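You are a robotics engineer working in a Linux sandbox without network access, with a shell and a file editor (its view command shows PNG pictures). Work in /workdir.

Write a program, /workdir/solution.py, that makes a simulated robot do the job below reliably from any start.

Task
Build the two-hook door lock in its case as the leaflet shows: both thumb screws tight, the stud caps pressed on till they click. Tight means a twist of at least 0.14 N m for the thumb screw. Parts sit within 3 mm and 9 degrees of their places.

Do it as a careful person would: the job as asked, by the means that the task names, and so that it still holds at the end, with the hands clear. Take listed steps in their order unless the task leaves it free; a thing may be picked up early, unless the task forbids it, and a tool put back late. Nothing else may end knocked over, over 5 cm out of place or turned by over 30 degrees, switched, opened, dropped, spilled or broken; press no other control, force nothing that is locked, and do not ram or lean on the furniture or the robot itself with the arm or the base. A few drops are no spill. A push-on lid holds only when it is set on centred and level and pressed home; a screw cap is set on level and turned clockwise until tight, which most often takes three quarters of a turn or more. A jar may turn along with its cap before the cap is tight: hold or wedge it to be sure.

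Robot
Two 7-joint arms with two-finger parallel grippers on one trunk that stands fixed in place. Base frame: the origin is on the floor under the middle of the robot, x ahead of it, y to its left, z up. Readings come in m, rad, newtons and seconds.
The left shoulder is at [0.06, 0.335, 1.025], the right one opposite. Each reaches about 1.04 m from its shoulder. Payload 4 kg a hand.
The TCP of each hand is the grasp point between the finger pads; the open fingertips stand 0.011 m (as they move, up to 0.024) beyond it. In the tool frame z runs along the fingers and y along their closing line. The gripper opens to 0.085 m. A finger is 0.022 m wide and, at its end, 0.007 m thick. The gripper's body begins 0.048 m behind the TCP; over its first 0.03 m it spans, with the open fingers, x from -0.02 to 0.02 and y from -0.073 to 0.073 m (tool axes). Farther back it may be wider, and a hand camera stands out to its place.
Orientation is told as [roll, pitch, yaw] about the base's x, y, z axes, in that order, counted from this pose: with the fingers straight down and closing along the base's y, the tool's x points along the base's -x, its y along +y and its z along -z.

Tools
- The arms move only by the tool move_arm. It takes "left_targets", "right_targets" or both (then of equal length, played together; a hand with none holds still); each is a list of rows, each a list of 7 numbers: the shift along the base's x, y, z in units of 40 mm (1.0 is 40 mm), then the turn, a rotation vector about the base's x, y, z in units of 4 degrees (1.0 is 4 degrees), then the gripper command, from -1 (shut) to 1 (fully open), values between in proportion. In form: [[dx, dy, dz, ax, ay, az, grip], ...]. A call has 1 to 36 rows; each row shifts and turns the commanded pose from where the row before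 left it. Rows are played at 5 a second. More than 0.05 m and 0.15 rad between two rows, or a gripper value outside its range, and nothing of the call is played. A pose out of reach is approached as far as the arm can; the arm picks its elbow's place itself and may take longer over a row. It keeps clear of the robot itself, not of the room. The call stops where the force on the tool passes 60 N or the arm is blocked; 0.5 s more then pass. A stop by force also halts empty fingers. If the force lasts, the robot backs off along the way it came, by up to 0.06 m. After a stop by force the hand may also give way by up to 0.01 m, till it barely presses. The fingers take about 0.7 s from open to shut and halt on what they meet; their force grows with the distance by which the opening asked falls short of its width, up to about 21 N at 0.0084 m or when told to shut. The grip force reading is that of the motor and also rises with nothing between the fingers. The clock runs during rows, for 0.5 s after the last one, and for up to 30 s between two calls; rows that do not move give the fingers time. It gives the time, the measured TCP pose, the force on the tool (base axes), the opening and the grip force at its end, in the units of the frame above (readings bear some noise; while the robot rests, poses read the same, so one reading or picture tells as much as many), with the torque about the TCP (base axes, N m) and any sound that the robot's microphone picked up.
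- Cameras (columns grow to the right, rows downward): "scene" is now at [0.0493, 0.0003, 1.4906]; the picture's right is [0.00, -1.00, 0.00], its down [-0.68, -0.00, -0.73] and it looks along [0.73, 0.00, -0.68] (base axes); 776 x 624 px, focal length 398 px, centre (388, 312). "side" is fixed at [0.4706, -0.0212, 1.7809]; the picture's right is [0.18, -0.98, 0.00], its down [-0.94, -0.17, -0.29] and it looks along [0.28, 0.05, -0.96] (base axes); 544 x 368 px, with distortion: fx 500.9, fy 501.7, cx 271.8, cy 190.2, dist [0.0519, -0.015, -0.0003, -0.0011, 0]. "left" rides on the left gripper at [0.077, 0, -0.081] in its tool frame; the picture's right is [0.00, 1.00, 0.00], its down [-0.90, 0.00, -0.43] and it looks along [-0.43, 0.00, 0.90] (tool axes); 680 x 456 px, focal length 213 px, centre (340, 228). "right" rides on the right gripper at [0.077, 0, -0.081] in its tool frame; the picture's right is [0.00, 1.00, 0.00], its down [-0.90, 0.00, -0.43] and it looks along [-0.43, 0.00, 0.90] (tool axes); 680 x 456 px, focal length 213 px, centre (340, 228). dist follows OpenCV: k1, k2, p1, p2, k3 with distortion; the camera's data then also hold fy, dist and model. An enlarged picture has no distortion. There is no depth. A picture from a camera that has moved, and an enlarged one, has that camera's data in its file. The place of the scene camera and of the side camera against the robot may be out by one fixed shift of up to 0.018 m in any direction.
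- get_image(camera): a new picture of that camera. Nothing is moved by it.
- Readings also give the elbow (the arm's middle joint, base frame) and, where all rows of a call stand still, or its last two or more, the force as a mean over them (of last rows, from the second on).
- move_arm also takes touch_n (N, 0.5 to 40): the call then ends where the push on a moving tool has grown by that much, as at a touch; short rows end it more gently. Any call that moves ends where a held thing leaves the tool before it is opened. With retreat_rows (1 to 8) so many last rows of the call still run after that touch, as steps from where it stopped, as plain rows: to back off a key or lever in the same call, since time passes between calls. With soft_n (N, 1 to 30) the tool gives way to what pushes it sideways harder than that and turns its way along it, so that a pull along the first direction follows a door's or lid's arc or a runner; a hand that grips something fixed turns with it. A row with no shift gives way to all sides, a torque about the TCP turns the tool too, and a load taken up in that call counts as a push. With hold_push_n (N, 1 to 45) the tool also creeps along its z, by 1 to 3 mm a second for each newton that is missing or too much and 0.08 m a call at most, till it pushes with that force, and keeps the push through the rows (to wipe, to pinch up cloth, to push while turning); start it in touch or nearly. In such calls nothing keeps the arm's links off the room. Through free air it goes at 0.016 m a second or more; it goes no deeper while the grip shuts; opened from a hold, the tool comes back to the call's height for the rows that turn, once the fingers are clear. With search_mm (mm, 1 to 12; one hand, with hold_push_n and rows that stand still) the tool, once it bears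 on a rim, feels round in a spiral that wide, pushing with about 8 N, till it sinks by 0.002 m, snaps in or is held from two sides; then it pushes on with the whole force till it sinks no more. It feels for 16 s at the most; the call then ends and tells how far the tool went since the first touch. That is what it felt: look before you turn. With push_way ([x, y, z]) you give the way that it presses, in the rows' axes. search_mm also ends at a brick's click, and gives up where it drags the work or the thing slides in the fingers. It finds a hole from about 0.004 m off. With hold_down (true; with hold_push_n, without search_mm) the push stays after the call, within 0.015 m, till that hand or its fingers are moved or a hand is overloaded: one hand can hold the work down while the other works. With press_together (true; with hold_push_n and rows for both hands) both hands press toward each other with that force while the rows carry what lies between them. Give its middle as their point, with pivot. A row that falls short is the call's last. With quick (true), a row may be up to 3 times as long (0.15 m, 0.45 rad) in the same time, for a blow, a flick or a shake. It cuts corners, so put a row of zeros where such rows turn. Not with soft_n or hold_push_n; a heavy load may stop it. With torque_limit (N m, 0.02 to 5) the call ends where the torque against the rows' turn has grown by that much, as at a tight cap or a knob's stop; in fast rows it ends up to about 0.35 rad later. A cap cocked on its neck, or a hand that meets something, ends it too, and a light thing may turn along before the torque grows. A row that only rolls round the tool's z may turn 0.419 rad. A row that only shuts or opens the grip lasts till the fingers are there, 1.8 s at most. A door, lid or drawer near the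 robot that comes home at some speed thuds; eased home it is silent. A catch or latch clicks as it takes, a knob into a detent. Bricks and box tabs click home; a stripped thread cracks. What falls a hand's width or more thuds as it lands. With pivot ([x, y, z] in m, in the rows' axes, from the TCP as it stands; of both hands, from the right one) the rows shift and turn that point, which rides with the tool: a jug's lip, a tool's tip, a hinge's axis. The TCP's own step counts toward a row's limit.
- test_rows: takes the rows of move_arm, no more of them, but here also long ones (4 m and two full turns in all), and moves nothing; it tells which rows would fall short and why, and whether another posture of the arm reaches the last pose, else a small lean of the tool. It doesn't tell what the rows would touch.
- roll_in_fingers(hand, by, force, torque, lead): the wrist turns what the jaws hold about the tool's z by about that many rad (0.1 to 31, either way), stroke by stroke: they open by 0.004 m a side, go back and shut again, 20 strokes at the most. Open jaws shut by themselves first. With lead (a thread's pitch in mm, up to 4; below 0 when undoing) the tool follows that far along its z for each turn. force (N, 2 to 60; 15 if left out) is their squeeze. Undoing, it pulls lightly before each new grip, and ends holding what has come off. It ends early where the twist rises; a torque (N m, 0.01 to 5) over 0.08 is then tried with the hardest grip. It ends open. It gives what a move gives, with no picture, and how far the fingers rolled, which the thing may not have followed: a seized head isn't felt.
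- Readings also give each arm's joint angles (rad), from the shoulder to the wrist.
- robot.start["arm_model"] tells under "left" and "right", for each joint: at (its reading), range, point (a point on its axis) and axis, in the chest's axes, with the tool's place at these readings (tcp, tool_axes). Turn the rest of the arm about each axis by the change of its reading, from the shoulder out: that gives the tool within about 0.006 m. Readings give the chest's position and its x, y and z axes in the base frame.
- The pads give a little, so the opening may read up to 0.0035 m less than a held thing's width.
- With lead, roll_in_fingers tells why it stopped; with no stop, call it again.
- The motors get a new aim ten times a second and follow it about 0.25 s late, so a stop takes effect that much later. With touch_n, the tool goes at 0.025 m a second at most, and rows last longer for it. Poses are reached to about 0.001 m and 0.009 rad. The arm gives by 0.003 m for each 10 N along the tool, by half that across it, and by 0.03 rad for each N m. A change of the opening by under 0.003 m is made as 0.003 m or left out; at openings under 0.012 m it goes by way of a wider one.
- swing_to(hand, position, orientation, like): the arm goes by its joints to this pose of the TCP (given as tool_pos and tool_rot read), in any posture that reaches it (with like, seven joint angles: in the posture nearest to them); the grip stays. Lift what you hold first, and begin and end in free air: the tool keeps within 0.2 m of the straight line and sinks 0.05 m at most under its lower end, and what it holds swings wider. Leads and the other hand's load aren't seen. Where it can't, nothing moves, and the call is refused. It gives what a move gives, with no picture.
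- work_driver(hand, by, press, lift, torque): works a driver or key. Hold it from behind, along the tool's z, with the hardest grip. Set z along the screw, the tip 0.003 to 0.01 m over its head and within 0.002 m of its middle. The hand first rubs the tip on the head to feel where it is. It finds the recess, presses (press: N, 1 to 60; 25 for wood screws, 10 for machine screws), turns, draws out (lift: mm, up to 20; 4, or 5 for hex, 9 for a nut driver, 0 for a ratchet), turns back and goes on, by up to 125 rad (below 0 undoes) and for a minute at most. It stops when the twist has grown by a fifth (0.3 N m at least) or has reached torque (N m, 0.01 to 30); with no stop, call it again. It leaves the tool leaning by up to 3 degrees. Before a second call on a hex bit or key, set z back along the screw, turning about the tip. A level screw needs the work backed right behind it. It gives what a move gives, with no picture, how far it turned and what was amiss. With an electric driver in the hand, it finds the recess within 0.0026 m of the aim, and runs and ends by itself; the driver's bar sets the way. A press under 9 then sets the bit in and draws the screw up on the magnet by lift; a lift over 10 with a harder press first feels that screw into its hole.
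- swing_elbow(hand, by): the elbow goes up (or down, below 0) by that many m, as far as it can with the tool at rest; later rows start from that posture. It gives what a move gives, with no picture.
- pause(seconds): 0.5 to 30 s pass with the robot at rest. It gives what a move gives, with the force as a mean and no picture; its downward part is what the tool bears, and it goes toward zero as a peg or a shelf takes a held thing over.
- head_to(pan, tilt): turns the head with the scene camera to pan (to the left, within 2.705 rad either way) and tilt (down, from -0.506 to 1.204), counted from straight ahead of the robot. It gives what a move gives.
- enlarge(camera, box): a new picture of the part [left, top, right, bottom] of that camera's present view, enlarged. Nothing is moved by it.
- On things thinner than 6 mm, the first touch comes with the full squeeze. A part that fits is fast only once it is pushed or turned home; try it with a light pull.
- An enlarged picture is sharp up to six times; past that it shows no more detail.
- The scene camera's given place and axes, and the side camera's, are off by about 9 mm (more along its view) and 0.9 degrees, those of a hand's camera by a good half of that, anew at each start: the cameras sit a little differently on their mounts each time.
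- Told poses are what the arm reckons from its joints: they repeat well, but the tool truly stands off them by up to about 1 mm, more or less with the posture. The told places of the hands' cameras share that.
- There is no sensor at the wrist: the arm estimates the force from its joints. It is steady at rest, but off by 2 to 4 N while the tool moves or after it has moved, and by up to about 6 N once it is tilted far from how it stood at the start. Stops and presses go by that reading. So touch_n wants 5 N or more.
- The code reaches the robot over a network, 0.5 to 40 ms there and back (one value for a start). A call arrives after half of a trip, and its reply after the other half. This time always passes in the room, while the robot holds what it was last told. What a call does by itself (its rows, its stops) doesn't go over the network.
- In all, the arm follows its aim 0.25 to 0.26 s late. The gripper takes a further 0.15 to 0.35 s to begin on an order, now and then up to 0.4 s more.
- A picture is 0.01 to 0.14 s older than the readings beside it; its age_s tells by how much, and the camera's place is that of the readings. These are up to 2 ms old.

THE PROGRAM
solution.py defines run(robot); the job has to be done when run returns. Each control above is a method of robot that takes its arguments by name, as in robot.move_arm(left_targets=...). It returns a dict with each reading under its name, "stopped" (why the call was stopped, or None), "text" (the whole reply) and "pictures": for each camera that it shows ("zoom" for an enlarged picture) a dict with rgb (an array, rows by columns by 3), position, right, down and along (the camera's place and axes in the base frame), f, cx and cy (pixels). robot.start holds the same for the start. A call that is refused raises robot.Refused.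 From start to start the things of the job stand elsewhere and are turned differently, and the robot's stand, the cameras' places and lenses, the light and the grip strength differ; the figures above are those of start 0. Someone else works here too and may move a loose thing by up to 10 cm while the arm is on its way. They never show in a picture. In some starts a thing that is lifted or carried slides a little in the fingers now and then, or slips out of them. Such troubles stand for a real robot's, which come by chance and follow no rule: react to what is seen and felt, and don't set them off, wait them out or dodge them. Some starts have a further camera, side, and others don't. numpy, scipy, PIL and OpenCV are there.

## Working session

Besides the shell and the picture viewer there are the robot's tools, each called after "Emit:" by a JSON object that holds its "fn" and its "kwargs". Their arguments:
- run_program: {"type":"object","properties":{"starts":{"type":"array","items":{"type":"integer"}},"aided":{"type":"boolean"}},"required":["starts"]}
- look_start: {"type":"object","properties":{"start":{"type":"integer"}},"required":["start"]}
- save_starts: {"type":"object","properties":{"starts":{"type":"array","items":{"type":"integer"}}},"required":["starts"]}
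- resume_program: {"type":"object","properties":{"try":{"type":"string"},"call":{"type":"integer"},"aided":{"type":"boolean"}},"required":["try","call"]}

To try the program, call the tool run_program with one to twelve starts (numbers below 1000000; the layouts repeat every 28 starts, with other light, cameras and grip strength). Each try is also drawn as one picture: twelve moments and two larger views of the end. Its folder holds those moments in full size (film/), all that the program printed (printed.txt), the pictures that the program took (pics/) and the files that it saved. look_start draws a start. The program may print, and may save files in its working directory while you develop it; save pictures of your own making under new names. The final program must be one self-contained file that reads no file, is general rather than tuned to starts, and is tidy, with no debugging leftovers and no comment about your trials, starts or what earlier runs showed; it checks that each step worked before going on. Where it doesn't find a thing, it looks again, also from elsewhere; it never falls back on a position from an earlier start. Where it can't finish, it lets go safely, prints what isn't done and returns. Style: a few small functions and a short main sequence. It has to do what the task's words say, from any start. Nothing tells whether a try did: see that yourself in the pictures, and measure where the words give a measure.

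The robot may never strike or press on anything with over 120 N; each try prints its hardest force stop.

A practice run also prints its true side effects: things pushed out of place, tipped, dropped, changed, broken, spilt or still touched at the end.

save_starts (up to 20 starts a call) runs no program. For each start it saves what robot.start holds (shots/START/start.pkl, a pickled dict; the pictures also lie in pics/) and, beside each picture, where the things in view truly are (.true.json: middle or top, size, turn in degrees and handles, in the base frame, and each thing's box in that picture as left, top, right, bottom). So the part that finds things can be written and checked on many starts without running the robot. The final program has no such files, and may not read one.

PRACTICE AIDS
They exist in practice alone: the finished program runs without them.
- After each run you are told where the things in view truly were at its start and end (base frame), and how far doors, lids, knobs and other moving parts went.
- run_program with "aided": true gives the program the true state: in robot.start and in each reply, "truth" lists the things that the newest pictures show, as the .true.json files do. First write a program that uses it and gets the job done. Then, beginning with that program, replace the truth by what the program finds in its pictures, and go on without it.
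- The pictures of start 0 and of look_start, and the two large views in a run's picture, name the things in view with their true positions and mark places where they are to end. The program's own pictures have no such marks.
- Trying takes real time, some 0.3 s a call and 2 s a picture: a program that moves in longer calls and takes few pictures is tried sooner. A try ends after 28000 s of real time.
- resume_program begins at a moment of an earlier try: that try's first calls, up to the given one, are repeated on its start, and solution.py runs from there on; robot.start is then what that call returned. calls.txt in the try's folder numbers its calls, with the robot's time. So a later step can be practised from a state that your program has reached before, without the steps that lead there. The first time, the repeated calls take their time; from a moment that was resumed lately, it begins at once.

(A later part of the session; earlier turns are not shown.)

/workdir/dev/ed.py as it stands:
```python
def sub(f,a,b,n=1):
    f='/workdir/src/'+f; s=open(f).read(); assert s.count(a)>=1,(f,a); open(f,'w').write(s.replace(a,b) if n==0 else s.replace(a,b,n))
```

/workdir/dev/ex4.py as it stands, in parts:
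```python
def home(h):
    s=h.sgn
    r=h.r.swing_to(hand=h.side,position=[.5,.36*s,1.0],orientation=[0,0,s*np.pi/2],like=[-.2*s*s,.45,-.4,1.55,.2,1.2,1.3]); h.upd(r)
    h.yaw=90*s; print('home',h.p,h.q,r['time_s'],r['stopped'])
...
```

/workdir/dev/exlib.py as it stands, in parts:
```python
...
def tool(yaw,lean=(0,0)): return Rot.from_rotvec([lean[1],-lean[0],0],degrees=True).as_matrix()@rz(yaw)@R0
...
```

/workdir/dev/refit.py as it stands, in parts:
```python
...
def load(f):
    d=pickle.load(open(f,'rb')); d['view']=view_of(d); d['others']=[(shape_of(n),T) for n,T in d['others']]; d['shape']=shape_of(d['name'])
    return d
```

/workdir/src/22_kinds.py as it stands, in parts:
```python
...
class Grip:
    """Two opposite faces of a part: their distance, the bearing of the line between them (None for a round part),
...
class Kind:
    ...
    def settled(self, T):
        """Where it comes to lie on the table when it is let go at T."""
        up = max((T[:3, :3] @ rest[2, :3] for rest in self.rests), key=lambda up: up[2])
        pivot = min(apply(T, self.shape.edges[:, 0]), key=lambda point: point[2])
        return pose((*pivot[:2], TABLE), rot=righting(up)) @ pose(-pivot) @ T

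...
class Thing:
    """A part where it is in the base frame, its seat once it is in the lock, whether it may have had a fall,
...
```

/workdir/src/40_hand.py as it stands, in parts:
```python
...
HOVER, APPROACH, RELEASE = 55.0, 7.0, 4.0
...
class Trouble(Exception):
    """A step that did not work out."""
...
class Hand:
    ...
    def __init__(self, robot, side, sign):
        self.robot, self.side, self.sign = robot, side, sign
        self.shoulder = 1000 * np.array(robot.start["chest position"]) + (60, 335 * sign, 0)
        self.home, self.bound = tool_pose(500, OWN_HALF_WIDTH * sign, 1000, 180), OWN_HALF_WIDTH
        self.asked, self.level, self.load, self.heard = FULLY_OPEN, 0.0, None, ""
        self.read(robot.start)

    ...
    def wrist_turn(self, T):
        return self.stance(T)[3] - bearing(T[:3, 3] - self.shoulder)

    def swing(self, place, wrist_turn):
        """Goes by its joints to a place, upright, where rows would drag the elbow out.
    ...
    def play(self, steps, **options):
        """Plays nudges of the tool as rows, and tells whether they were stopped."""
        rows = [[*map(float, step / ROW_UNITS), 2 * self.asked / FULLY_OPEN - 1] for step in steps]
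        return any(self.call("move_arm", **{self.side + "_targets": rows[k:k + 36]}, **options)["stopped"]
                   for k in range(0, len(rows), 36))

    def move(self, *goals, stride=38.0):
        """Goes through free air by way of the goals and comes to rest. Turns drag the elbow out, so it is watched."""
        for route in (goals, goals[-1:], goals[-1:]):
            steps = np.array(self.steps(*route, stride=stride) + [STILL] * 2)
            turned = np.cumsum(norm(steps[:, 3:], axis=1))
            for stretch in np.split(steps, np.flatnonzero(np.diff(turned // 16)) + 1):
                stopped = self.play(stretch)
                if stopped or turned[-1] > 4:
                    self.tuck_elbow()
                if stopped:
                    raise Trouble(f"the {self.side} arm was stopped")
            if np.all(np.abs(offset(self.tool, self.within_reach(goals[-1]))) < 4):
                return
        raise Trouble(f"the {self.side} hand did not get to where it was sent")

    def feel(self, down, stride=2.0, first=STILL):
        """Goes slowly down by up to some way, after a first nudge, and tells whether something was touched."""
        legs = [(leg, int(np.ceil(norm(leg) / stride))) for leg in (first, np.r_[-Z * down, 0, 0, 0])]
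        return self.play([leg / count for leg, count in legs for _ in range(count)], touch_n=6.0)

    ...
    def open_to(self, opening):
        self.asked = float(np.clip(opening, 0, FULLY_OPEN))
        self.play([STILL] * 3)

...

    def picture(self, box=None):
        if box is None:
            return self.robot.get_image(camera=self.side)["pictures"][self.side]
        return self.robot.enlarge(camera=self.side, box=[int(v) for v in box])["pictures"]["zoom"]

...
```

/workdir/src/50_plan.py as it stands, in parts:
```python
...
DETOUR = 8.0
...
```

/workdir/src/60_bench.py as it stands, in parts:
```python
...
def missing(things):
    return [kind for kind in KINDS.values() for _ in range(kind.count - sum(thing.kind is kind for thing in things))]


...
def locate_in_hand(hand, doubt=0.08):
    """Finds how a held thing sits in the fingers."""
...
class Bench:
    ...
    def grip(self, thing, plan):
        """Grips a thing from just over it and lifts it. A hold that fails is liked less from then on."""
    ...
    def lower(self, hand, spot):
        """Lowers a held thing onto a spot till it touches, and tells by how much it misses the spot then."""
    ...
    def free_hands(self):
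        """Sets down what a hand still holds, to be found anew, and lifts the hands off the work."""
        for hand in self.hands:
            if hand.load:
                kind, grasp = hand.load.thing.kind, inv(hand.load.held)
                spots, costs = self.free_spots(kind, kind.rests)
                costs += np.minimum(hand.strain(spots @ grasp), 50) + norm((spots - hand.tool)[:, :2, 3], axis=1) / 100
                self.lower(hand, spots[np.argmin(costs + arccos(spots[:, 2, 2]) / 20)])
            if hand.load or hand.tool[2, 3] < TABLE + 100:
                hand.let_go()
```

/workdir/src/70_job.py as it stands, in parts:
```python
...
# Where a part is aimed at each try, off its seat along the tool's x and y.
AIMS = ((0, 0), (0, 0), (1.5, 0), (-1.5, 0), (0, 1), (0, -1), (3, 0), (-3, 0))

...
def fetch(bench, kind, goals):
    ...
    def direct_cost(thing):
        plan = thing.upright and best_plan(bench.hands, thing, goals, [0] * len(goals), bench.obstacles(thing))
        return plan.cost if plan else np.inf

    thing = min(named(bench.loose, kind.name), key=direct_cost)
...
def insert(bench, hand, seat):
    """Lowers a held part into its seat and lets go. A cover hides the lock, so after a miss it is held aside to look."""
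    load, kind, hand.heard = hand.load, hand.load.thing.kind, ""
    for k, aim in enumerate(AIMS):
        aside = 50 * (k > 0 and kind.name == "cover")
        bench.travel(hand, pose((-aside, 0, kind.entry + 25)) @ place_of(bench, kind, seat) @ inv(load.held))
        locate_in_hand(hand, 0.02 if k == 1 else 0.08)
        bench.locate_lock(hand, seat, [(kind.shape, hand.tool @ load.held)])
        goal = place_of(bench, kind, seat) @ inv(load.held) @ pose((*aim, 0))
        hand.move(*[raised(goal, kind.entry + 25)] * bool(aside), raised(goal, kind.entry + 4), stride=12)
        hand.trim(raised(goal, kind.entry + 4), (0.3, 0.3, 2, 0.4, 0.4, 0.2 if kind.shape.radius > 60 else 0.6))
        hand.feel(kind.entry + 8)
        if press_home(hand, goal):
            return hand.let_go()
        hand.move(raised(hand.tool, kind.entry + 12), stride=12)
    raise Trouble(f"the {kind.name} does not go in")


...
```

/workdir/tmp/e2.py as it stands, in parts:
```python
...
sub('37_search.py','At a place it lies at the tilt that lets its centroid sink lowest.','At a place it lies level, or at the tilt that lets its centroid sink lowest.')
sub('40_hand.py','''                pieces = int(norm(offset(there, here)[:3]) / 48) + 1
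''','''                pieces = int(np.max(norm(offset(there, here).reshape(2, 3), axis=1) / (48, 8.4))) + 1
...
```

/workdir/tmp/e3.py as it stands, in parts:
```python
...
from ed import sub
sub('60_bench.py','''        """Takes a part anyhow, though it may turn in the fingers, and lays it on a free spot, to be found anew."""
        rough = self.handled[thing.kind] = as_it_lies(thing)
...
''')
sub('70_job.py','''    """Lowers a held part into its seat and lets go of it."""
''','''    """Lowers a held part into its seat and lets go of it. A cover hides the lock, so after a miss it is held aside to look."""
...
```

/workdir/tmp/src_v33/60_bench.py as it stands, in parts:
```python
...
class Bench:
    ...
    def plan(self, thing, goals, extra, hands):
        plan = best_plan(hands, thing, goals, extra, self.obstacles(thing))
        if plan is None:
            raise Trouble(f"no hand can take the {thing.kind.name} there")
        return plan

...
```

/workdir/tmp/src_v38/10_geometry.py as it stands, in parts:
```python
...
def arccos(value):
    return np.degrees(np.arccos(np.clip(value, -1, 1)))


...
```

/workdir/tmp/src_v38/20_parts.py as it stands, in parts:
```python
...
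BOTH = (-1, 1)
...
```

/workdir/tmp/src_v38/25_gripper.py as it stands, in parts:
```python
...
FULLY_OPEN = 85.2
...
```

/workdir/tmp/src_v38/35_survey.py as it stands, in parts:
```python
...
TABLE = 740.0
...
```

```bash
cd /workdir && python - <<'E'
import glob,json,numpy as np,re
np.set_printoptions(precision=1,suppress=True,linewidth=150)
for run,lo,hi in (('116',330,440),):
    for f in sorted(glob.glob(f'runs/031_start{run}/pics/*.json')):
        n=int(re.findall(r'/(\d+)_',f)[-1])
        if lo<=n<=hi:
            j=json.load(open(f)); print(run,n,np.array(j['position'])*1000,np.round(j['along'],2).tolist(),round(j['f']))
t={int(l.split()[0]):l.split()[1:] for l in open('runs/031_start124/calls.txt') if l[0].isdigit()}
print([(n,t[n][0]) for n in t if t[n][2]=='enlarge' and 1250<float(t[n][0])<1600])
t={int(l.split()[0]):l.split()[1:] for l in open('runs/031_start113/calls.txt') if l[0].isdigit()}
print([(n,t[n][0]) for n in t if t[n][2]=='enlarge' and 1650<float(t[n][0])<2000])
E
python mont.py tmp/m116.png 4 0.55 $(ls runs/031_start116/pics/{332,342,343,356,357,368,369,401,402,414,430,431}_zoom.png); cat src/37_search.py | sed -n 55,102p; sed -n 95,99p src/22_kinds.py
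```

```text
116 334 [668.1 -92.9 903.2] [-0.21, 0.37, -0.9] 346
116 335 [668.1 -92.9 903.2] [-0.21, 0.37, -0.9] 557
116 344 [570.1 -75.9 900.8] [-0.0, -0.43, -0.9] 269
116 355 [703.5 -70.9 909.2] [-0.22, 0.38, -0.9] 235
116 356 [703.6 -71.  909.2] [-0.22, 0.38, -0.9] 316
116 363 [702.3 -72.2 903.2] [-0.21, 0.37, -0.9] 304
116 364 [702.3 -72.2 903.2] [-0.21, 0.37, -0.9] 271
116 376 [819.1  83.9 922.9] [-0.11, -0.02, -0.99] 438
116 387 [566.6  -0.4 926.1] [0.07, 0.06, -1.0] 335
116 388 [566.6  -0.4 926. ] [0.07, 0.06, -1.0] 438
116 401 [536.4  35.8 931.6] [-0.03, -0.28, -0.96] 304
116 402 [536.4  35.8 931.6] [-0.03, -0.28, -0.96] 337
116 414 [542.  83. 921.] [-0.02, -0.61, -0.79] 334
116 415 [542.1  82.8 921.2] [-0.02, -0.61, -0.79] 336
116 430 [508.3 104.7 896.9] [0.33, -0.76, -0.55] 415
116 431 [508.3 104.8 897. ] [0.33, -0.76, -0.55] 422
[(492, '1253.8'), (493, '1254.0'), (498, '1265.2'), (508, '1283.8'), (509, '1283.9'), (519, '1297.0'), (520, '1297.1'), (528, '1307.6'), (529, '1307.7'), (535, '1315.7'), (536, '1315.8'), (547, '1330.4'), (548, '1330.5'), (559, '1346.7'), (560, '1346.8'), (572, '1362.8'), (573, '1362.8'), (582, '1374.5'), (583, '1374.7'), (592, '1395.3'), (603, '1417.3'), (604, '1417.3'), (605, '1417.4'), (606, '1417.4'), (608, '1419.9'), (609, '1419.9'), (610, '1420.0'), (611, '1420.0'), (614, '1425.2'), (615, '1425.2'), (616, '1425.3'), (617, '1425.3'), (619, '1427.8'), (620, '1427.9'), (621, '1427.9'), (622, '1428.0'), (624, '1431.8'), (625, '1431.9'), (626, '1431.9'), (627, '1432.0'), (629, '1433.5'), (630, '1433.6'), (631, '1433.6'), (632, '1433.7'), (634, '1435.3'), (635, '1435.3'), (636, '1435.3'), (637, '1435.4'), (648, '1463.5'), (649, '1463.5'), (650, '1463.6'), (651, '1463.6'), (653, '1466.2'), (654, '1466.3'), (655, '1466.3'), (656, '1466.4'),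 (663, '1477.8'), (664, '1477.9'), (665, '1477.9'), (666, '1478.0'), (668, '1480.5'), (669, '1480.5'), (670, '1480.5'), (671, '1480.6'), (678, '1492.4'), (679, '1492.4'), (680, '1492.5'), (681, '1492.5'), (683, '1494.1'), (684, '1494.2'), (685, '1494.2'), (686, '1494.2'), (688, '1495.8'), (689, '1495.9'), (690, '1495.9'), (691, '1496.0'), (695, '1515.2'), (696, '1515.2'), (697, '1515.2'), (698, '1515.3'), (700, '1516.9'), (701, '1516.9'), (702, '1517.0'), (703, '1517.0'), (705, '1518.6'), (706, '1518.6'), (707, '1518.7'), (708, '1518.7'), (711, '1537.0'), (712, '1537.0'), (713, '1537.1'), (714, '1537.1'), (716, '1539.6'), (717, '1539.7'), (718, '1539.7'), (719, '1539.8'), (723, '1545.2'), (724, '1545.3'), (725, '1545.3'), (726, '1545.3'), (728, '1547.8'), (729, '1547.9'), (730, '1547.9'), (731, '1548.0'), (733, '1552.3'), (734, '1552.3'), (735, '1552.4'), (736, '1552.4'), (738, '1554.0'), (739, '1554.0'), (740, '1554.1'), (741, '1554.1'), (743, '1555.7'), (744, '1555.8'), (745, '1555.8'), (746, '1555.9'), (753, '1580.6'), (754, '1580.6'), (755, '1580.7'), (756, '1580.7'), (758, '1583.2'), (759, '1583.2'), (760, '1583.3'), (761, '1583.3'), (765, '1588.6'), (766, '1588.6'), (767, '1588.7'), (768, '1588.7'), (770, '1591.2'), (771, '1591.2'), (772, '1591.3'), (773, '1591.3'), (775, '1595.3'), (776, '1595.3'), (777, '1595.4'), (778, '1595.4'), (780, '1597.0'), (781, '1597.1'), (782, '1597.1'), (783, '1597.2'), (785, '1598.7'), (786, '1598.8'), (787, '1598.8'), (788, '1598.9')]
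[(778, '1659.0'), (779, '1659.1'), (786, '1669.0'), (787, '1669.2'), (790, '1672.6'), (800, '1694.3'), (801, '1695.1'), (811, '1709.5'), (812, '1709.7'), (818, '1716.8'), (819, '1717.6'), (829, '1732.1'), (830, '1732.3'), (835, '1742.1'), (845, '1762.0'), (846, '1762.1'), (858, '1780.2'), (859, '1780.4'), (866, '1793.8'), (867, '1793.8'), (868, '1793.8'), (869, '1793.8'), (871, '1796.3'), (872, '1796.3'), (873, '1796.4'), (874, '1796.4'), (877, '1801.0'), (878, '1801.0'), (879, '1801.0'), (880, '1801.0'), (882, '1803.5'), (883, '1803.6'), (884, '1803.6'), (885, '1803.6'), (887, '1807.5'), (888, '1807.5'), (889, '1807.6'), (890, '1807.6'), (892, '1809.2'), (893, '1809.2'), (894, '1809.2'), (895, '1809.2'), (897, '1810.8'), (898, '1810.8'), (899, '1810.8'), (900, '1810.9'), (911, '1856.8'), (912, '1856.8'), (913, '1856.9'), (914, '1856.9'), (916, '1859.4'), (917, '1859.4'), (918, '1859.4'), (919, '1859.4'), (926, '1870.3'), (927, '1870.3'), (928, '1870.3'), (929, '1870.3'), (931, '1872.8'), (932, '1872.8'), (933, '1872.9'), (934, '1872.9'), (941, '1883.6'), (942, '1883.7'), (943, '1883.7'), (944, '1883.7'), (946, '1885.3'), (947, '1885.3'), (948, '1885.3'), (949, '1885.3'), (951, '1886.9'), (952, '1886.9'), (953, '1887.0'), (954, '1887.0'), (958, '1920.8'), (959, '1920.9'), (960, '1920.9'), (961, '1920.9'), (963, '1922.5'), (964, '1922.5'), (965, '1922.5'), (966, '1922.5'), (968, '1924.3'), (969, '1924.3'), (970, '1924.3'), (971, '1924.4'), (978, '1963.3'), (979, '1963.4'), (980, '1963.4'), (981, '1963.4'), (983, '1965.9'), (984, '1965.9'), (985, '1965.9'), (986, '1966.0'), (990, '1971.4'), (991, '1971.4'), (992, '1971.4'), (993, '1971.4'), (995, '1973.9'), (996, '1974.0'), (997, '1974.0'), (998, '1974.0'), (1000, '1977.5'), (1001, '1977.5'), (1002, '1977.5'), (1003, '1977.5'),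 (1005, '1979.1'), (1006, '1979.1'), (1007, '1979.2'), (1008, '1979.2'), (1010, '1980.7'), (1011, '1980.8'), (1012, '1980.8'), (1013, '1980.8')]
            slope = np.sum((slopes @ normal) ** 2, 2)
            crest = slope >= np.max([0.92 * whole] + [window(slope, 1.3 * s * normal, view.size) for s in BOTH], 0)
            taken = np.zeros(slope.shape, bool)
            taken[tuple(self.marks[:, np.abs(normals @ normal) > 0.85])] = True
            strength = slope / (slope + 16) * window(self.suits, -scale * normal, view.size) * crest
            strength[grown(taken, 3)] *= 0.2
            nearby = cv2.dilate(strength, np.ones((2 * int(slack * scale) + 1,) * 2, np.uint8))
            self.maps[k] = 255 * cv2.GaussianBlur(nearby, (0, 0), 0.7 * slack * scale)

    def rough(self, rot, places):
        """The evidence for the kind, so turned, at each of many places."""
        middle = places.mean(0)
        c = contour(self.shape, pose(middle, rot=rot), self.view, most=60)
        pixels = self.view.project(c.points + (places - middle)[:, None])
        u, v = np.clip(pixels, 0, self.view.size - 1).astype(int).T
        return c.spacing * c.weights @ (self.maps[np.argmax(c.normals @ NORMALS.T, 1)[:, None], v, u] / 255 - 0.25)

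    def gain(self, T):
        """How much better the view is explained with the kind at T, where it hides some of the known edges."""
        mask, corner = self.view.silhouette(self.shape, T, margin=4)
        mask = window(grown(mask, 2).astype(np.uint8), -corner, self.view.size) > 0
        c = contour(self.shape, T, self.view, self.known)
        suited = np.sqrt(np.sum(self.suits[mask]) / max(1, mask.sum()))
        return c.evidence(suited).sum() - self.claims[mask[tuple(self.marks)]].sum()


def search(kind, spot, views, things, guesses):
    """The likeliest pose of a kind, among the known things near a spot or near one of the guesses, and its gain."""
    def refined(T):
        turns = np.minimum(8, np.degrees(3 * cell / norm((shape.high - shape.low) * (1 - np.eye(3)), axis=1)))
        for wide in (1.0, 0.4):
            T = fit(shape, T, wide * freedom(T, [0.8 * cell] * 3, turns, T @ pose(shape.middle)), views, known).pose
        return T

    shape, cell, guesses, leads = kind.shape, 2 + kind.shape.radius / 40, list(guesses), []
    known = [thing.body for thing in things]
    clues = [Clues(view, kind, known, cell / 2) for view in views]
    for rot, places in perches(kind, spot, np.concatenate([thing.skin for thing in things]), cell):
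        scores = sum(clue.rough(rot, places) for clue in clues)
        leads += [(scores[k], pose(places[k], rot=rot)) for k in np.argsort(scores)[-3:]]
    for _, T in sorted(leads, key=lambda lead: -lead[0]):
        if all(norm(apply(T - other, shape.corners), axis=1).max() > 3 * cell for other in guesses):
            guesses.append(T)
        if len(guesses) > 24:
            break
    poses = [refined(T) for T in guesses]
    gains = [sum(clue.gain(T) * marking(shape, T, clue.view) ** 0.3 for clue in clues) for T in poses]
    return poses[np.argmax(gains)], max(gains)
    Kind("backplate", 1, "pale", 360, 25, (Grip(48, 90, (-40, 40), (0, 9), 12), flat_grip(9, 23)), (Y, -Y)),
    Kind("spindle", 1, "black", 90, 30, (Grip(8, 0, (-4, 4), (22, 41), 8), Grip(8, 90, (-4, 4), (22, 41), 8)), (X,)),
    Kind("lever", 1, "black", 360, 13, (Grip(19, 90, (-1, 1), (0, 15)), Grip(40.5, 0, (-1, 1), (0, 15), 5, (10.75, 0), 2)),
         ((0.16, -0.99, 0), (0.16, 0.99, 0), Z)),
    Kind("cylinder", 1, "brass", 180, 9, (Grip(17, None, (-1, 1), (2, 21)),), (X, Z)),ls: cannot access 'runs/031_start116/pics/332_zoom.png': No such file or directory
ls: cannot access 'runs/031_start116/pics/342_zoom.png': No such file or directory
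ls: cannot access 'runs/031_start116/pics/343_zoom.png': No such file or directory
ls: cannot access 'runs/031_start116/pics/357_zoom.png': No such file or directory
ls: cannot access 'runs/031_start116/pics/368_zoom.png': No such file or directory
ls: cannot access 'runs/031_start116/pics/369_zoom.png': No such file or directory
```

View /workdir/tmp/m116.png

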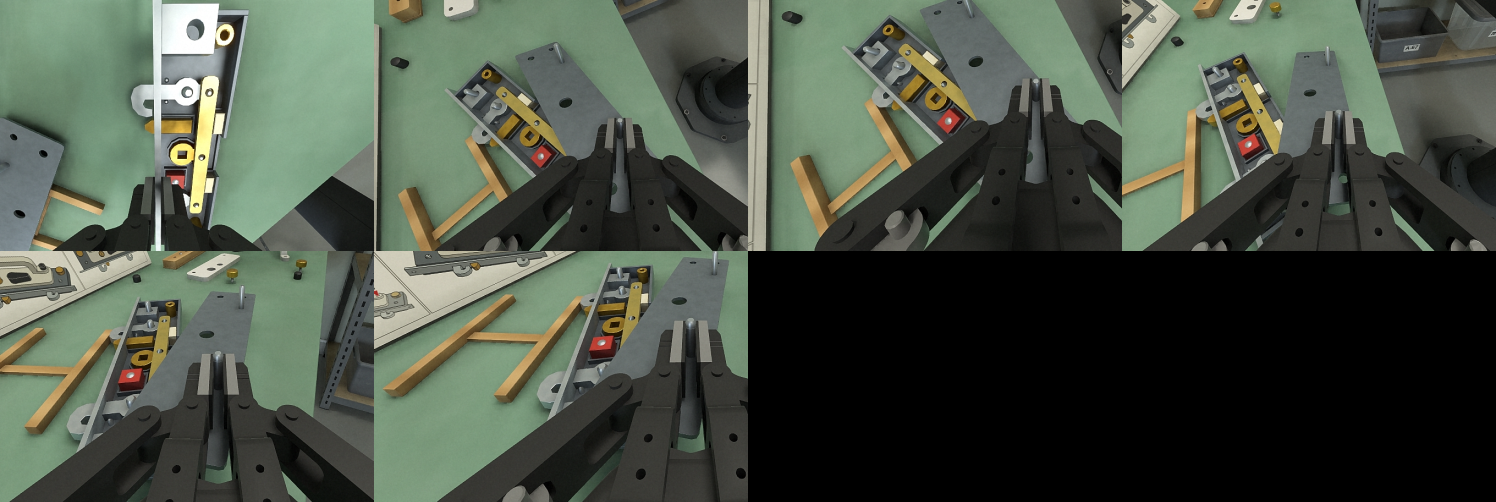

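```bash
cd /workdir; sed -n 1,30p src/22_kinds.py; sed -n 92,94p src/22_kinds.py; sed -n 101,200p src/50_plan.py; cat dev/exp6.py; grep -n "def still_there" -A14 src/35_survey.py; grep -n "def perches" -A26 src/37_search.py; grep -n "def rests" -A10 src/22_kinds.py; grep -n "def settled" -A12 src/22_kinds.py
```

```text
# ---------------------------------------------------------------- the kinds of parts, and the leaflet's steps

@dataclass(frozen=True)
class Grip:
    """Two opposite faces of a part: their distance, the bearing of the line between them (None for a round part),
    and their extent along the pads and in height. The pads' middle may be set off by shift to either side.
    All of that is told for the part as it stands, but for a roll about its y."""
    width: float
    across: float
    span: tuple
    heights: tuple
    shift: float = 6.0
    centre: tuple = (0, 0)
    cost: float = 0.0
    roll: float = 0.0


@dataclass(eq=False)
class Kind:
    """How many there are, their colour, the least turn that leaves one the same, how high over its seat one enters,
    its grips, its directions that may point down after a fall, and how far over its seat the fingers may have to stop."""
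    name: str
    count: int
    tone: str
    period: int
    entry: float = 0.0
    grips: tuple = ()
    falls: tuple = ()
    drop: float = 0.0

         (Grip(58, 90, (-40, 40), (0, 3), 8), *(Grip(6, 14 * s, (-1, 1), (3, 25), 0, (62 * s, 16), 8) for s in BOTH)),
         drop=2.0),
    Kind("screw", 2, "brass", ROUND, 8, (Grip(19.8, None, (-1, 1), (12, 21)),), (X, Z, (0.84, 0, -0.54))),


@dataclass
class Plan:
    """A hand, its hold, its tool's pose in the part's frame, its opening, and which of the goals the part is to go to."""
    hand: Hand
    hold: Hold
    tool: np.ndarray
    opening: float
    goal: int
    cost: float


def around(points, T, radius=230):
    return points[norm(points[:, :2] - T[:2, 3], axis=1) < radius]


def strains(hands, places, tools):
    """The strain for each place of a part, each hand, and each pose of the tool in the part's frame."""
    return batched(lambda some: np.stack([hand.strain(some[:, None] @ tools) for hand in hands], 1), places, 15)


def cheapest_first(costs):
    """Yields the indices of an array from its least value on."""
    for some in np.array_split(np.argsort(costs, None), 100):
        yield from zip(*np.unravel_index(some, costs.shape))


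def best_plan(hands, thing, goals, extra, points, spare=APPROACH):
    """The cheapest way to take a thing to one of the goals, each with an extra cost, or None.

    A thing that has fallen onto others is best taken by tall faces, and if need be with little opening to spare."""
    start, goals = thing.pose, np.array(goals)
    holds = [hold for hold in holds_of(thing.kind) if (start @ hold.tool)[2, 2] < -0.45]
    tools = np.array([hold.tool for hold in holds]).reshape(-1, 4, 4)
    bounds = strains(hands, goals, tools) + strains(hands, start[None], tools)
    bounds += np.array([hold.cost + 40 * thing.perched / max(6, np.ptp(hold.grip.heights)) for hold in holds])
    bounds += np.reshape(extra, (-1, 1, 1))
    near_start, near_goal = around(points, start), cache(lambda g: around(points, goals[g]))
    at_start = cache(lambda h: holds[h].clearance(start, near_start, spare, (spare - 2.5) / 3))
    at_goal = cache(lambda g, h: holds[h].clearance(goals[g], near_goal(g), RELEASE, 0.5))
    start_cost = cache(lambda h: holds[h].looseness(at_start(h)))
    best, limit = None, np.inf
    for g, k, h in cheapest_first(bounds):
        if not bounds[g, k, h] + 1.4 < limit or at_goal.cache_info().currsize > 2000:
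            break
        if bounds[g, k, h] + start_cost(h) < limit:
            back = max(at_start(h), at_goal(g, h) - thing.kind.drop)
            cost = bounds[g, k, h] + holds[h].looseness(back)
            if cost < limit:
                best, limit = Plan(hands[k], holds[h], holds[h].backed(back), holds[h].grip.width + spare, g, cost), cost
    if best is None and thing.perched and spare == APPROACH:
        return best_plan(hands, thing, goals, extra, points, 3.0)
    return best


def hold_costs(hands, kind, places, points):
    """Half the cost of each hand and hold, for each of many places where a part lies the same way up."""
    holds, near = holds_of(kind), around(points, places[0])
    own = np.array([hold.cost + hold.looseness(hold.clearance(places[0], near, RELEASE, 0.5)) for hold in holds]) / 2
    usable = np.isfinite(own)
    costs = np.full((len(places), len(hands), len(holds)), np.inf, np.float32)
    costs[:, :, usable] = own[usable] + strains(hands, places, np.array([hold.tool for hold in holds])[usable])
    return costs


def clear_spots(table, kind, rest, clouds, most=2000):
    """The roomiest places on the table where a part may be set down among the clouds of points, and a cost for each."""
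    step = 20 if kind.shape.radius > 60 else 30
    spots = np.array([pose((x, y, TABLE), yaw) for yaw in range(0, 360, 30)
                      for x in range(520, 790, step) for y in range(-440, 441, step)]) @ rest
    room = table.room(clouds, spots, kind.shape.skin[::len(kind.shape.skin) // 150 + 1])
    best = np.argsort(np.random.default_rng(0).uniform(0, 15, len(room)) - np.minimum(room, 45))
    best = best[room[best] > min(14, room.max() - 3)][:most]
    return spots[best], np.maximum(45 - room[best], 0) / 5


def stopovers(hands, table, thing, clouds, goal, lock):
    """The best places to set a thing down on its way to a goal in the lock, and what each leaves to be paid.

    A part that has fallen over is stood upright first, which may take several stops."""
    kind, groups, gaps = thing.kind, [], table.gaps([*clouds, table.backdrop], edge=False)
    palms = np.array([apply(hold.tool, (0, 0, -90)) for hold in holds_of(kind)])

    def costs_at(places):
        cramped = batched(lambda some: gaps[table.cells(placed(some, palms))], places, 100) < 65
        cramped &= apply(places[0], palms)[:, 2] < TABLE + 75
        return hold_costs(hands, kind, places, NOTHING) + np.float32(8) * cramped[:, None]

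    for rest in kind.rests[:1 if thing.upright else None]:
        places, crowding = clear_spots(table, kind, rest, clouds, 2000 if thing.upright else 500)
        leaving, lying = costs_at(places), np.full(len(places), 0 if rest is kind.rests[0] else np.inf)
        for lean in [rest] if thing.upright else kind.leans(rest):
            spots = places @ inv(rest) @ lean
            groups.append((spots, crowding, lying, leaving, leaving if lean is rest else costs_at(spots)))
    spots, crowding, lying, leaving, arriving = map(np.concatenate, zip(*groups))
    onward = (leaving + hold_costs(hands, kind, goal[None], lock)).min((1, 2)) + crowding + lying
    for _ in range(3):
        by_hold = (arriving + onward[:, None, None]).min(0)
        onward = np.minimum(onward, (leaving + by_hold).min((1, 2)) + crowding + DETOUR)
_L={n:[p for p in LEAFLET if p[0]==n] for n in KINDS}
def _p(s): return [_L[w.strip('2')][int('2' in w)] for w in s.split()]
_PLANS={0:'cover',4:'cover',9:'detent cover',13:'hook hook2 cover',2:'cover',7:'cover cap cap2',15:'plunger cover backplate handle',
        20:'bar cover screw screw2',27:'cover cap cap2',11:'cover',12:'cover',18:'cover'}
def run(robot):
    global TRIES; TRIES=3; t=_tm.time()
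    r=_Robot(robot); b=Bench(r)
    try:
        persist(b,get_ready); persist(b,Bench.survey); persist(b,set_up_case)
        for part in _p(_PLANS[start_no()%28]):
            if _T[0]>600: break
            ok=persist(b,fit_part,*part); log('RESULT',part[0],ok)
            if not ok: break
    except Exception: log(traceback.format_exc())
    log('END real',round(_tm.time()-t),'cpu',round(_tm.process_time()))
175:def still_there(thing, scans, things):
176-    """Whether the scans show a thing where it was, or can't tell."""
177-    others = [other.body for other in things if other is not thing and other.kind.name in RACKED + ("stand",)]
178-    found = likeness(thing.kind, thing.pose, scans, others)
179-    in_place = found.support > 0.55 and norm(apply(found.pose, thing.kind.shape.middle) - thing.middle) < 5
180-    return in_place or all(scan.shown(*thing.body) < 0.7 for scan in scans)
181-
182-
183-class Table:
184-    """A map of the table's top, and points on its backdrop: the leaflet that leans there and the wall beyond."""
185-    CELL, CORNER, SIZE = 4.0, np.array([380.0, -760.0]), (170, 380)
186-
187-    def __init__(self, scans, things, earlier):
188-        cells = np.stack(np.indices(self.SIZE), -1).reshape(-1, 2) * self.CELL + self.CORNER
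189-        points = np.c_[cells, np.full(len(cells), TABLE)]
15:def perches(kind, spot, points, cell):
16-    """Yields turns of a kind, each with the places near a spot where it could lie so on the table or on the points.
17-
18-    At a place it lies level, or at the tilt that lets its centroid sink lowest."""
19-    def heights(rot):
20-        depths = relief(body @ rot.T * (1, 1, -1), cell, span, -np.inf)
21-        under = np.isfinite(depths)
22-        return (grounds[under] + depths[under][:, None, None]).max(0) + 1
23-
24-    body = kind.shape.skin - kind.shape.centroid
25-    near, span = int(SEARCH_RADIUS / cell), int(norm(body, axis=1).max() / cell) + 1
26-    body -= 1.2 * unit(body)
27-    grounds = sliding_window_view(relief(points - (*spot, 0), cell, near + span, TABLE), (2 * near + 1,) * 2)
28-    places = (np.stack(np.indices(grounds.shape[2:]), -1) - near) * cell + spot
29-    for rest in kind.rests:
30-        pitch, roll, _ = np.minimum(15, np.degrees(18 / np.ptp(body @ rest[:3, :3].T, axis=0)))
31-        tilts = [turn((a * roll, b * pitch, 0)) @ rest[:3, :3] for a in range(-3, 4) for b in range(-3, 4)]
32-        for yaw in kind.yaws(rest, 6 if kind.shape.radius > 60 else 15):
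33-            rots = turn((0, 0, yaw)) @ tilts
34-            levels = np.array([heights(rot) for rot in rots])
35-            steady = levels < levels.min(0) + 0.7
36-            steady[len(tilts) // 2] = True
37-            for rot, level, stable in zip(rots, levels, steady):
38-                if stable.any():
39-                    yield rot, np.c_[places[stable], level[stable]] - rot @ kind.shape.centroid
40-
41-
40:    def rests(self):
41-        """The poses in which it can lie, the upright one first."""
42-        return [self.grounded(righting(-unit(np.array(down, float)))) for down in (-Z, *self.falls)]
43-
44-    def leans(self, rest):
45-        """The poses in which it may be let go to come down into a rest: tipped towards each rest that is less upright.
46-
47-        A flat part may also drop a little, which leaves room for a finger under it."""
48-        leans = [rest]
49-        for up in (rest[:3, :3] @ other[2, :3] for other in self.rests if other[2, 2] < rest[2, 2] - 0.01):
50-            tipped = [self.grounded(turn(by * unit(np.cross(up, Z))) @ rest[:3, :3]) for by in range(90)]
57:    def settled(self, T):
58-        """Where it comes to lie on the table when it is let go at T."""
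59-        up = max((T[:3, :3] @ rest[2, :3] for rest in self.rests), key=lambda up: up[2])
60-        pivot = min(apply(T, self.shape.edges[:, 0]), key=lambda point: point[2])
61-        return pose((*pivot[:2], TABLE), rot=righting(up)) @ pose(-pivot) @ T
62-
63-    def yaws(self, rest, step):
64-        """The yaws that give it different looks in a rest."""
65-        return np.arange(0, self.period if abs(rest[2, 2]) > 0.999 else 360, step)
66-
67-
68-def flat_grip(thickness, span, y=0.0):
69-    """The grip on the two faces of a flat part, for when it stands on its edge."""
```

```bash
cd /workdir && python - <<'E'
import glob,json,numpy as np,re
np.set_printoptions(precision=0,suppress=True,linewidth=150)
for run,lo,hi in (('124',505,720),('113',860,960)):
    out=[]
    for f in sorted(glob.glob(f'runs/031_start{run}/pics/*.json'),key=lambda f:int(re.findall(r'/(\d+)_',f)[-1])):
        n=int(re.findall(r'/(\d+)_',f)[-1])
        if lo<=n<=hi:
            j=json.load(open(f)); p=np.array(j['position'])*1000
            if p[2]<960: out.append(f"{n}{p}")
    print(run,' '.join(out))
E
```

```text
124 519[ 714. -120.  920.] 520[ 714. -120.  920.] 523[ 685. -266.  888.] 535[663. -40. 918.] 536[663. -41. 918.] 546[665. -38. 913.] 547[664. -38. 913.] 553[ 836. -305.  938.] 563[664. -15. 948.] 564[664. -15. 948.] 574[661. -16. 948.] 575[661. -16. 948.] 583[663. -18. 948.] 584[663. -18. 948.] 590[662. -18. 949.] 591[662. -18. 949.] 603[662. -18. 949.] 604[662. -18. 949.] 615[662. -18. 950.] 616[662. -18. 950.] 628[662. -18. 950.] 629[662. -18. 950.] 638[662. -17. 950.] 639[662. -17. 950.] 648[523.  31. 936.]
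113 869[662. -16. 953.] 870[662. -16. 952.] 876[662. -17. 947.] 877[662. -17. 947.] 888[663. -18. 951.] 889[663. -18. 951.] 894[ 810. -107.  904.] 904[626.  47. 934.] 905[626.  47. 934.] 917[630.  41. 946.] 918[630.  41. 946.]
```

```bash
cd /workdir && python mont.py tmp/m124.png 4 0.55 $(ls runs/031_start124/pics/{553,563,564,574,583,603,638,648}_zoom.png) $(ls runs/031_start113/pics/{894,904,917,918}_zoom.png); ls runs/031_start124/pics | grep png | awk -F_ '$1>648 && $1<720' | tr '\n' ' '; ls runs/031_start113/pics | grep png | sort -n | tail -3; sed -n 200,208p src/50_plan.py; grep -n "^DETOUR\|DETOUR =" src/*.py; sed -n 75,174p src/35_survey.py
```

```text
660_zoom.png 661_zoom.png 662_zoom.png 663_zoom.png 665_zoom.png 666_zoom.png 667_zoom.png 668_zoom.png 671_zoom.png 672_zoom.png 673_zoom.png 674_zoom.png 676_zoom.png 677_zoom.png 678_zoom.png 679_zoom.png 681_zoom.png 682_zoom.png 683_zoom.png 684_zoom.png 686_zoom.png 687_zoom.png 688_zoom.png 689_zoom.png 691_zoom.png 692_zoom.png 693_zoom.png 694_zoom.png 705_zoom.png 706_zoom.png 707_zoom.png 708_zoom.png 710_zoom.png 711_zoom.png 712_zoom.png 713_zoom.png 2103_zoom.png
2104_zoom.png
2105_zoom.png
        onward = np.minimum(onward, (leaving + by_hold).min((1, 2)) + crowding + DETOUR)
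    onward += norm(spots[:, :2, 3] - thing.pose[:2, 3], axis=1) / 200
    whole = (arriving + hold_costs(hands, kind, thing.pose[None], np.concatenate(clouds))).min((1, 2)) + onward
    best = np.argsort(whole)[:200]
    return spots[best], onward[best]


SITE = np.array([(x, y, 0) for x in np.linspace(-126, 126, 43) for y in np.linspace(-32, 36, 12)] +
                [(x, y, 0) for x in np.linspace(-66, 80, 25) for y in np.linspace(-53, -32, 5)])
src/50_plan.py:4:DETOUR = 8.0
        """The contrast and pose at which a kind, resting in one way, best covers a blob."""
        shape, view = kind.shape, self.view
        middle = apply(rest, shape.middle)
        spot = view.cast(centre, TABLE + middle[2])
        radius = shape.radius * view.scale(spot)
        zoom = min(1.0, (14 + shape.radius / 6) / radius)
        pad = int(max(radius, 2 * radius - box[2:].max())) + 12
        corner = box[:2] - pad
        evidence = self.evidence(kind, corner, box[2:] + 2 * pad)
        evidence = cv2.resize(evidence, None, fx=zoom, fy=zoom, interpolation=cv2.INTER_AREA)
        best = (-1, None)
        for yaw in kind.yaws(rest, 5 if shape.radius > 60 else 15):
            T = pose(spot, yaw) @ pose(-middle) @ rest
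            mask, at = view.silhouette(shape, T, margin=3, zoom=zoom)
            if np.all(np.less_equal(mask.shape, evidence.shape)):
                _, score, _, found = cv2.minMaxLoc(cv2.matchTemplate(evidence, stencil(mask, 2), cv2.TM_CCORR))
                if score > best[0]:
                    moved = view.cast(centre + corner + (found - at + 0.5) / zoom - 0.5, spot[2])
                    best = (score, pose(moved - spot) @ T)
        return best


def likeness(kind, guess, scans, others):
    """How well the scans that show it bear out a kind near a guessed pose, and the pose that the best of them gives."""
    shape, results = kind.shape, []
    racked, middle = kind.name in RACKED, apply(guess, shape.middle)
    spread = freedom(guess, (2.5, 2.5, 3 * racked), (3 * racked, 3 * racked, 2.5 if shape.radius > 60 else 7), pose(middle))
    for scan in scans:
        shown = scan.shown(shape, guess)
        if shown > 0.5:
            found = fit(shape, guess, spread, [scan.view], others)
            results.append((shown ** 4, (found.support + scan.contrast(kind, found.pose)) / 2, found.pose))
    if not results:
        return Fit(guess, 0.0)
    weights, scores, poses = zip(*results)
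    return Fit(poses[np.argmax(np.multiply(weights, scores))], np.average(scores, weights=weights))


def variants(kind, T, view):
    """The poses that look much like T in a view: turned end for end, and lower down for what may be off its rack."""
    middle = apply(T, kind.shape.middle)
    places = [view.cast(view.project(middle), middle[2] - drop) for drop in ((0, 8) if kind.name in RACKED else (0,))]
    return [pose(place, yaw) @ pose(-middle) @ T for place in places for yaw in (0, 180) if yaw in kind.yaws(T, 180)]


def name_blob(blob, scan, scans, options, others, crowd):
    """Fits of the (kind, rest) options that a blob may be, or be a part of where it is up to crowd times their size."""
    area, box, centre = blob
    spot, matches, fits = scan.view.cast(centre, TABLE), [], {}
    for kind, rest in options:
        rest = pose((0, 0, 9 if kind.name in RACKED else 0)) @ rest
        size = grown(scan.view.silhouette(kind.shape, pose(spot) @ rest, 2)[0], 2).sum() / scan.view.scale(spot) ** 2
        low, high = (0.45 / crowd ** 2, 12) if kind.shape.radius > 60 else (0.45, 1.7 * crowd)
        if low < area / size < high:
            matches.append((*scan.match(kind, rest, box, centre), kind))
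    least = max([0.3 if crowd == 1 else 0.2] + [score - 0.2 for score, _, _ in matches])
    for score, T, kind in matches:
        for guess in variants(kind, T, scan.view) if score > least else ():
            fits[kind] = best_fit([likeness(kind, guess, scans, others), fits.get(kind, Fit(guess, 0.0))])
    return fits


def find_things(scans, wanted, known, table):
    """The things that the scans show besides the known ones; wanted lists the kind of each that there should be.

    Where some are known already, the others may have had a fall."""
    sightings, things = [], list(known)

    def note(fits):
        kind = max(fits, key=lambda kind: fits[kind].support)
        sightings.append(fits)
        things.append(Thing(kind, fits[kind].pose))
        return things[-1]

    def account_for(thing, spindle=KINDS["spindle"]):
        seen = [thing]
        if thing.kind.name == "stand" and spindle in wanted:
            found = best_fit(likeness(spindle, thing.pose @ pose((x, 0, 4)), scans, [thing.body]) for x in STAND_HOLES)
            seen += [note({spindle: found})] if found.support > 0.4 else []
        for scan, thing in itertools.product(scans, seen):
            scan.account_for(thing)

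    for thing in known:
        account_for(thing)
    for least, crowd in ((0.66, 1), (0.58, 1), (0.5, 4), (0.4, 4)):
        sure = [thing.kind for thing in things[len(known):]]
        options = [(kind, rest) for kind in dict.fromkeys(wanted) if sure.count(kind) < wanted.count(kind)
                   for rest in kind.rests[:None if known else 1]]
        for scan in scans:
            for blob in scan.blobs(table):
                x, y, width, height = blob[1]
                if scan.stuff[y:y + height, x:x + width].sum() > 0.4 * blob[0] * scan.scale ** 2:
                    fits = name_blob(blob, scan, scans, options, [t.body for t in things if t.kind.name in RACKED], crowd)
                    if fits and best_fit(fits.values()).support > least:
                        account_for(note(fits))
    scores = np.array([[fits[kind].support if kind in fits else 0 for kind in wanted] for fits in sightings])
    pairs = zip(*linear_sum_assignment(scores.reshape(len(sightings), len(wanted)), maximize=True))
    return [Thing(wanted[k], sightings[i][wanted[k]].pose, fallen=bool(known)) for i, k in pairs if scores[i, k] > 0.35]
```

View /workdir/tmp/m124.png

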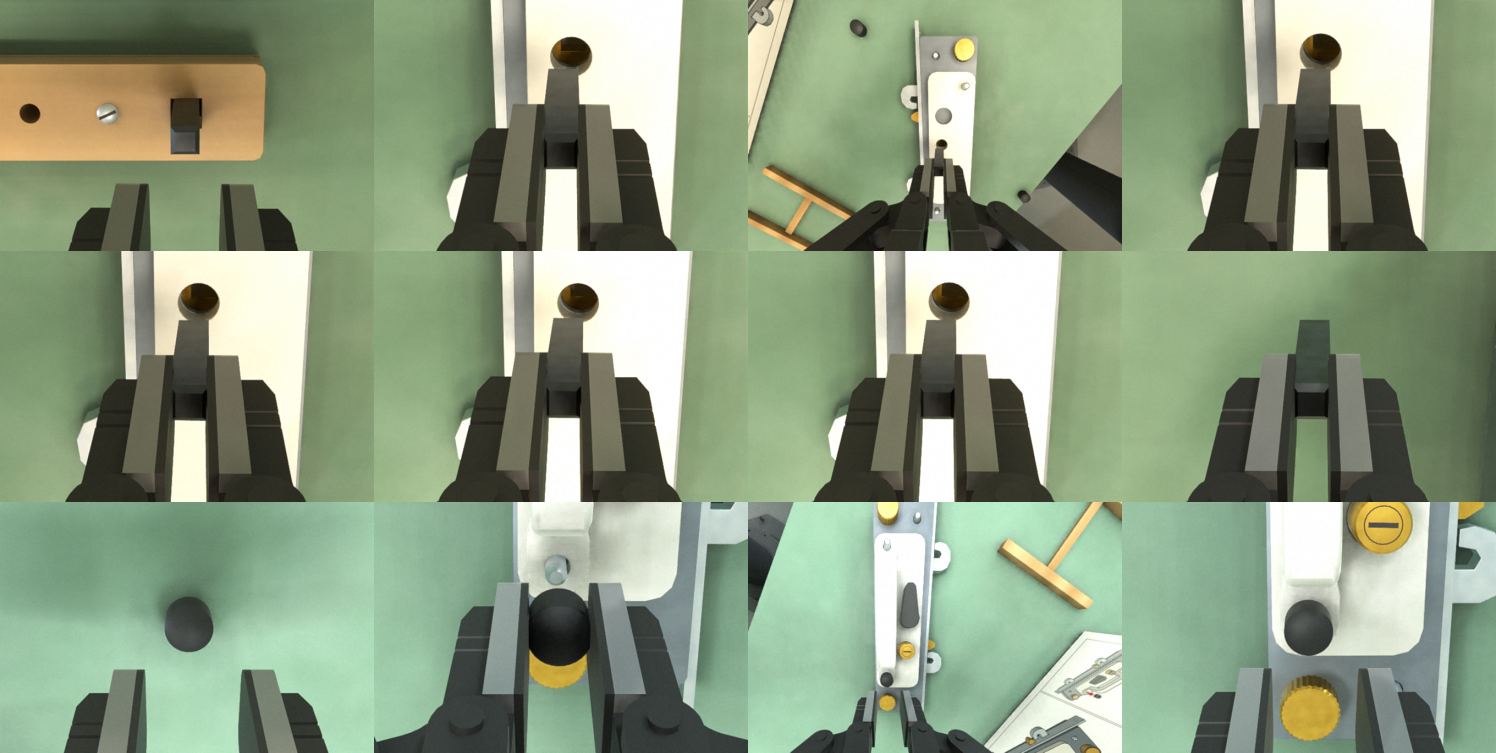

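```bash
cd /workdir && python - <<'E'
import sys; sys.path.insert(0,'dev')
from ed import sub
sub('22_kinds.py','''    All of that is told for the part as it stands, but for a roll about its y."""''','''    All of that is told for the part as it stands, but for a roll about its y. In some grips the part is apt to sag."""''')
sub('22_kinds.py','''    roll: float = 0.0
''','''    roll: float = 0.0
    sags: bool = False
''')
sub('22_kinds.py','''         (Grip(58, 90, (-40, 40), (0, 3), 8), *(Grip(6, 14 * s, (-1, 1), (3, 25), 0, (62 * s, 16), 8) for s in BOTH)),
         drop=2.0),''','''         (Grip(58, 90, (-40, 40), (0, 3), 8),
          *(Grip(6, 14 * s, (-1, 1), (3, 25), 0, (62 * s, 16), 8, sags=True) for s in BOTH)), drop=2.0),''')
sub('70_job.py','''        return plan.cost if plan else np.inf
''','''        return plan.cost + 3 * DETOUR * plan.hold.grip.sags if plan else np.inf
''')
sub('70_job.py','''    load, kind, hand.heard = hand.load, hand.load.thing.kind, ""
''','''    load, kind, up, hand.heard = hand.load, hand.load.thing.kind, hand.load.held[:3, 2], ""
''')
sub('70_job.py','''        locate_in_hand(hand, 0.02 if k == 1 else 0.08)
''','''        locate_in_hand(hand, 0.02 if k == 1 else 0.08)
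        if arccos(up @ load.held[:3, 2]) > 30:
            raise Trouble(f"the {kind.name} sags in the fingers")
''')
sub('70_job.py','(0, 1), (0, -1), (3, 0), (-3, 0))','(0, 1), (0, -1), (3, 0), (-3, 0), (0, 2), (0, -2))')
sub('40_hand.py','''        self.asked, self.level, self.load, self.heard = FULLY_OPEN, 0.0, None, ""
''','''        self.asked, self.level, self.load, self.heard, self.balks = FULLY_OPEN, 0.0, None, "", 0
''')
sub('40_hand.py','''                return
        raise Trouble(f"the {self.side} hand did not get to where it was sent")''','''                return
        self.balks += 1
        raise Trouble(f"the {self.side} hand did not get to where it was sent")''')
sub('40_hand.py','''    def picture(self, box=None):''','''    def start_over(self):
        """Brings an arm that balks at its rows back into its working posture, after it has put down its load."""
        if self.load:
            self.load = None
            self.feel(self.tool[2, 3] - TABLE, 4)
            self.open_to(self.opening + 2 * APPROACH)
        self.play([np.r_[Z * 15, 0, 0, 0]] * 8)
        self.swing(self.home[:3, 3], self.wrist_turn(self.home))
        self.balks = 0

    def picture(self, box=None):''')
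sub('60_bench.py','''        """Sets down what a hand still holds, to be found anew, and lifts the hands off the work."""
        for hand in self.hands:
            if hand.load:
''','''        """Sets down what a hand still holds, noting where that may be now, and lifts the hands off the work."""
        for hand in self.hands:
            if hand.balks > 2:
                hand.start_over()
            if hand.load:
''')
sub('60_bench.py','''                self.lower(hand, spots[np.argmin(costs + arccos(spots[:, 2, 2]) / 20)])
''','''                self.lower(hand, spots[np.argmin(costs + arccos(spots[:, 2, 2]) / 20)])
                if kind in missing(self.things):
                    self.things.append(Thing(kind, kind.settled(hand.tool @ hand.load.held), fallen=True))
''')
E
grep -n "2700\|^def \|^class \|^_T" dev/harness.py; grep -n "2700" -B6 -A6 dev/harness.py; ./build.sh; (python dev/mock.py 4 2>&1 | tail -2 | cut -c1-420) & (python dev/mock.py 12 2>&1 | tail -2 | cut -c1-420); wait
```

```text
4:def start_no(): return int(_os.getcwd().split('start')[-1].split('_')[0])
6:def _vinit2(s,rgb,*a): _vinit(s,rgb,*a); s.jpg=cv2.imencode('.jpg',(rgb*.7).clip(0,255).astype(np.uint8),[1,95])[1]
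8:def overlay(v,items,tag,others=()):
14:def sp(T): return f"{T[:3,3].round(1)} {turn_vector(T).round(1)}"
16:def log(*a): _flush(); print(f'{_T[0]:.0f}s c{_CALLS[0]} o{_N[0]}',*a,file=_LOG,flush=True)
17:class _Robot:
26:                if _T[0]>2700: raise RuntimeError('practice time cap')
33:def _name(shape): return [(_name(s),T) for s,T in shape.bodies] if isinstance(shape,Assembly) else [k for k,s in SHAPES.items() if s is shape][0]
34:def _dumpview(v): return dict(rgb=v.jpg,f=v.f,centre=v.centre,camera=v.camera,tool=v.tool,boxes=v.boxes)
36:def _flush():
45:def fit(shape,guess,spread,views,others=()):
52:def _wrap(owner,name,before=None,after=None):
61:def _rel(h):
68:def _rolled(r,h,control,**a):
73:def _scanned(scans,b):
78:def search(kind,spot,views,things,guesses):
84:def _state(b,step):
88:def _restore(b,d):
94:def _init2(self,robot):
105:def persist(bench,step,*a):
111:_Trouble=Trouble.__init__
112:def _tr(self,*a): _Trouble(self,*a); log('TROUBLE',*a)
115:def run(robot):
20-        f=getattr(s._r,n)
21-        def g(**a):
22-            _flush(); _CALLS[0]+=1
23-            r=f(**a)
24-            if 'time_s' in r:
25-                _T[0]=r['time_s']; _R[0]=r
26:                if _T[0]>2700: raise RuntimeError('practice time cap')
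27-                if _B[0] and hasattr(_B[0],'hands') and -1e3*r['right_elbow'][1]>_B[0].hands[1].bound+10: log('  ELBOW',r['right_elbow'],_B[0].hands[1].bound)
28-            if n not in('enlarge','get_image'):
29-                extra=[l for l in r['text'].splitlines() if not l.startswith(('left_','right_','time_s','chest','head')) and 'joints allow' not in l and not l.startswith(('hardest press','stops so far')) and n!='swing_elbow' and 'changed by as much as was asked' not in l and not('touch_n' in a and 'touch' in l)]
30-                if extra: log('  text:',n,' | '.join(extra)[:300])
31-            return r
32-        return g
                ~~~~~^^^^^^^^
KeyError: 12
The lock is built.
4 site [640. -20.] 120 hook:l22/0/6>TABLE case:r62/0/4>TABLE plun:l12/0/3 dete:r16/10/3 guid:r18/0/2 guid:l18/0/2 hub:l34.8/0/3 hook:l22/-10/4 hook:l22/0/3 bar:l13/0/2 face:r4/0/1 cove:l58/-20/12>TABLE cove:l58/0/4 scre:r19.8/0/1 scre:r19.8/0/1 back:r48/0/1 spin:r8/10/3 leve:r19/0/1 cyli:r17/20/4 hand:r14/0/1 cap:r14/0/1 cap:r14/-10/4 robot 857s cpu 28s {('plunger', 1), ('stand', 'spindle'), ('detent', 4), ('case', 3
```

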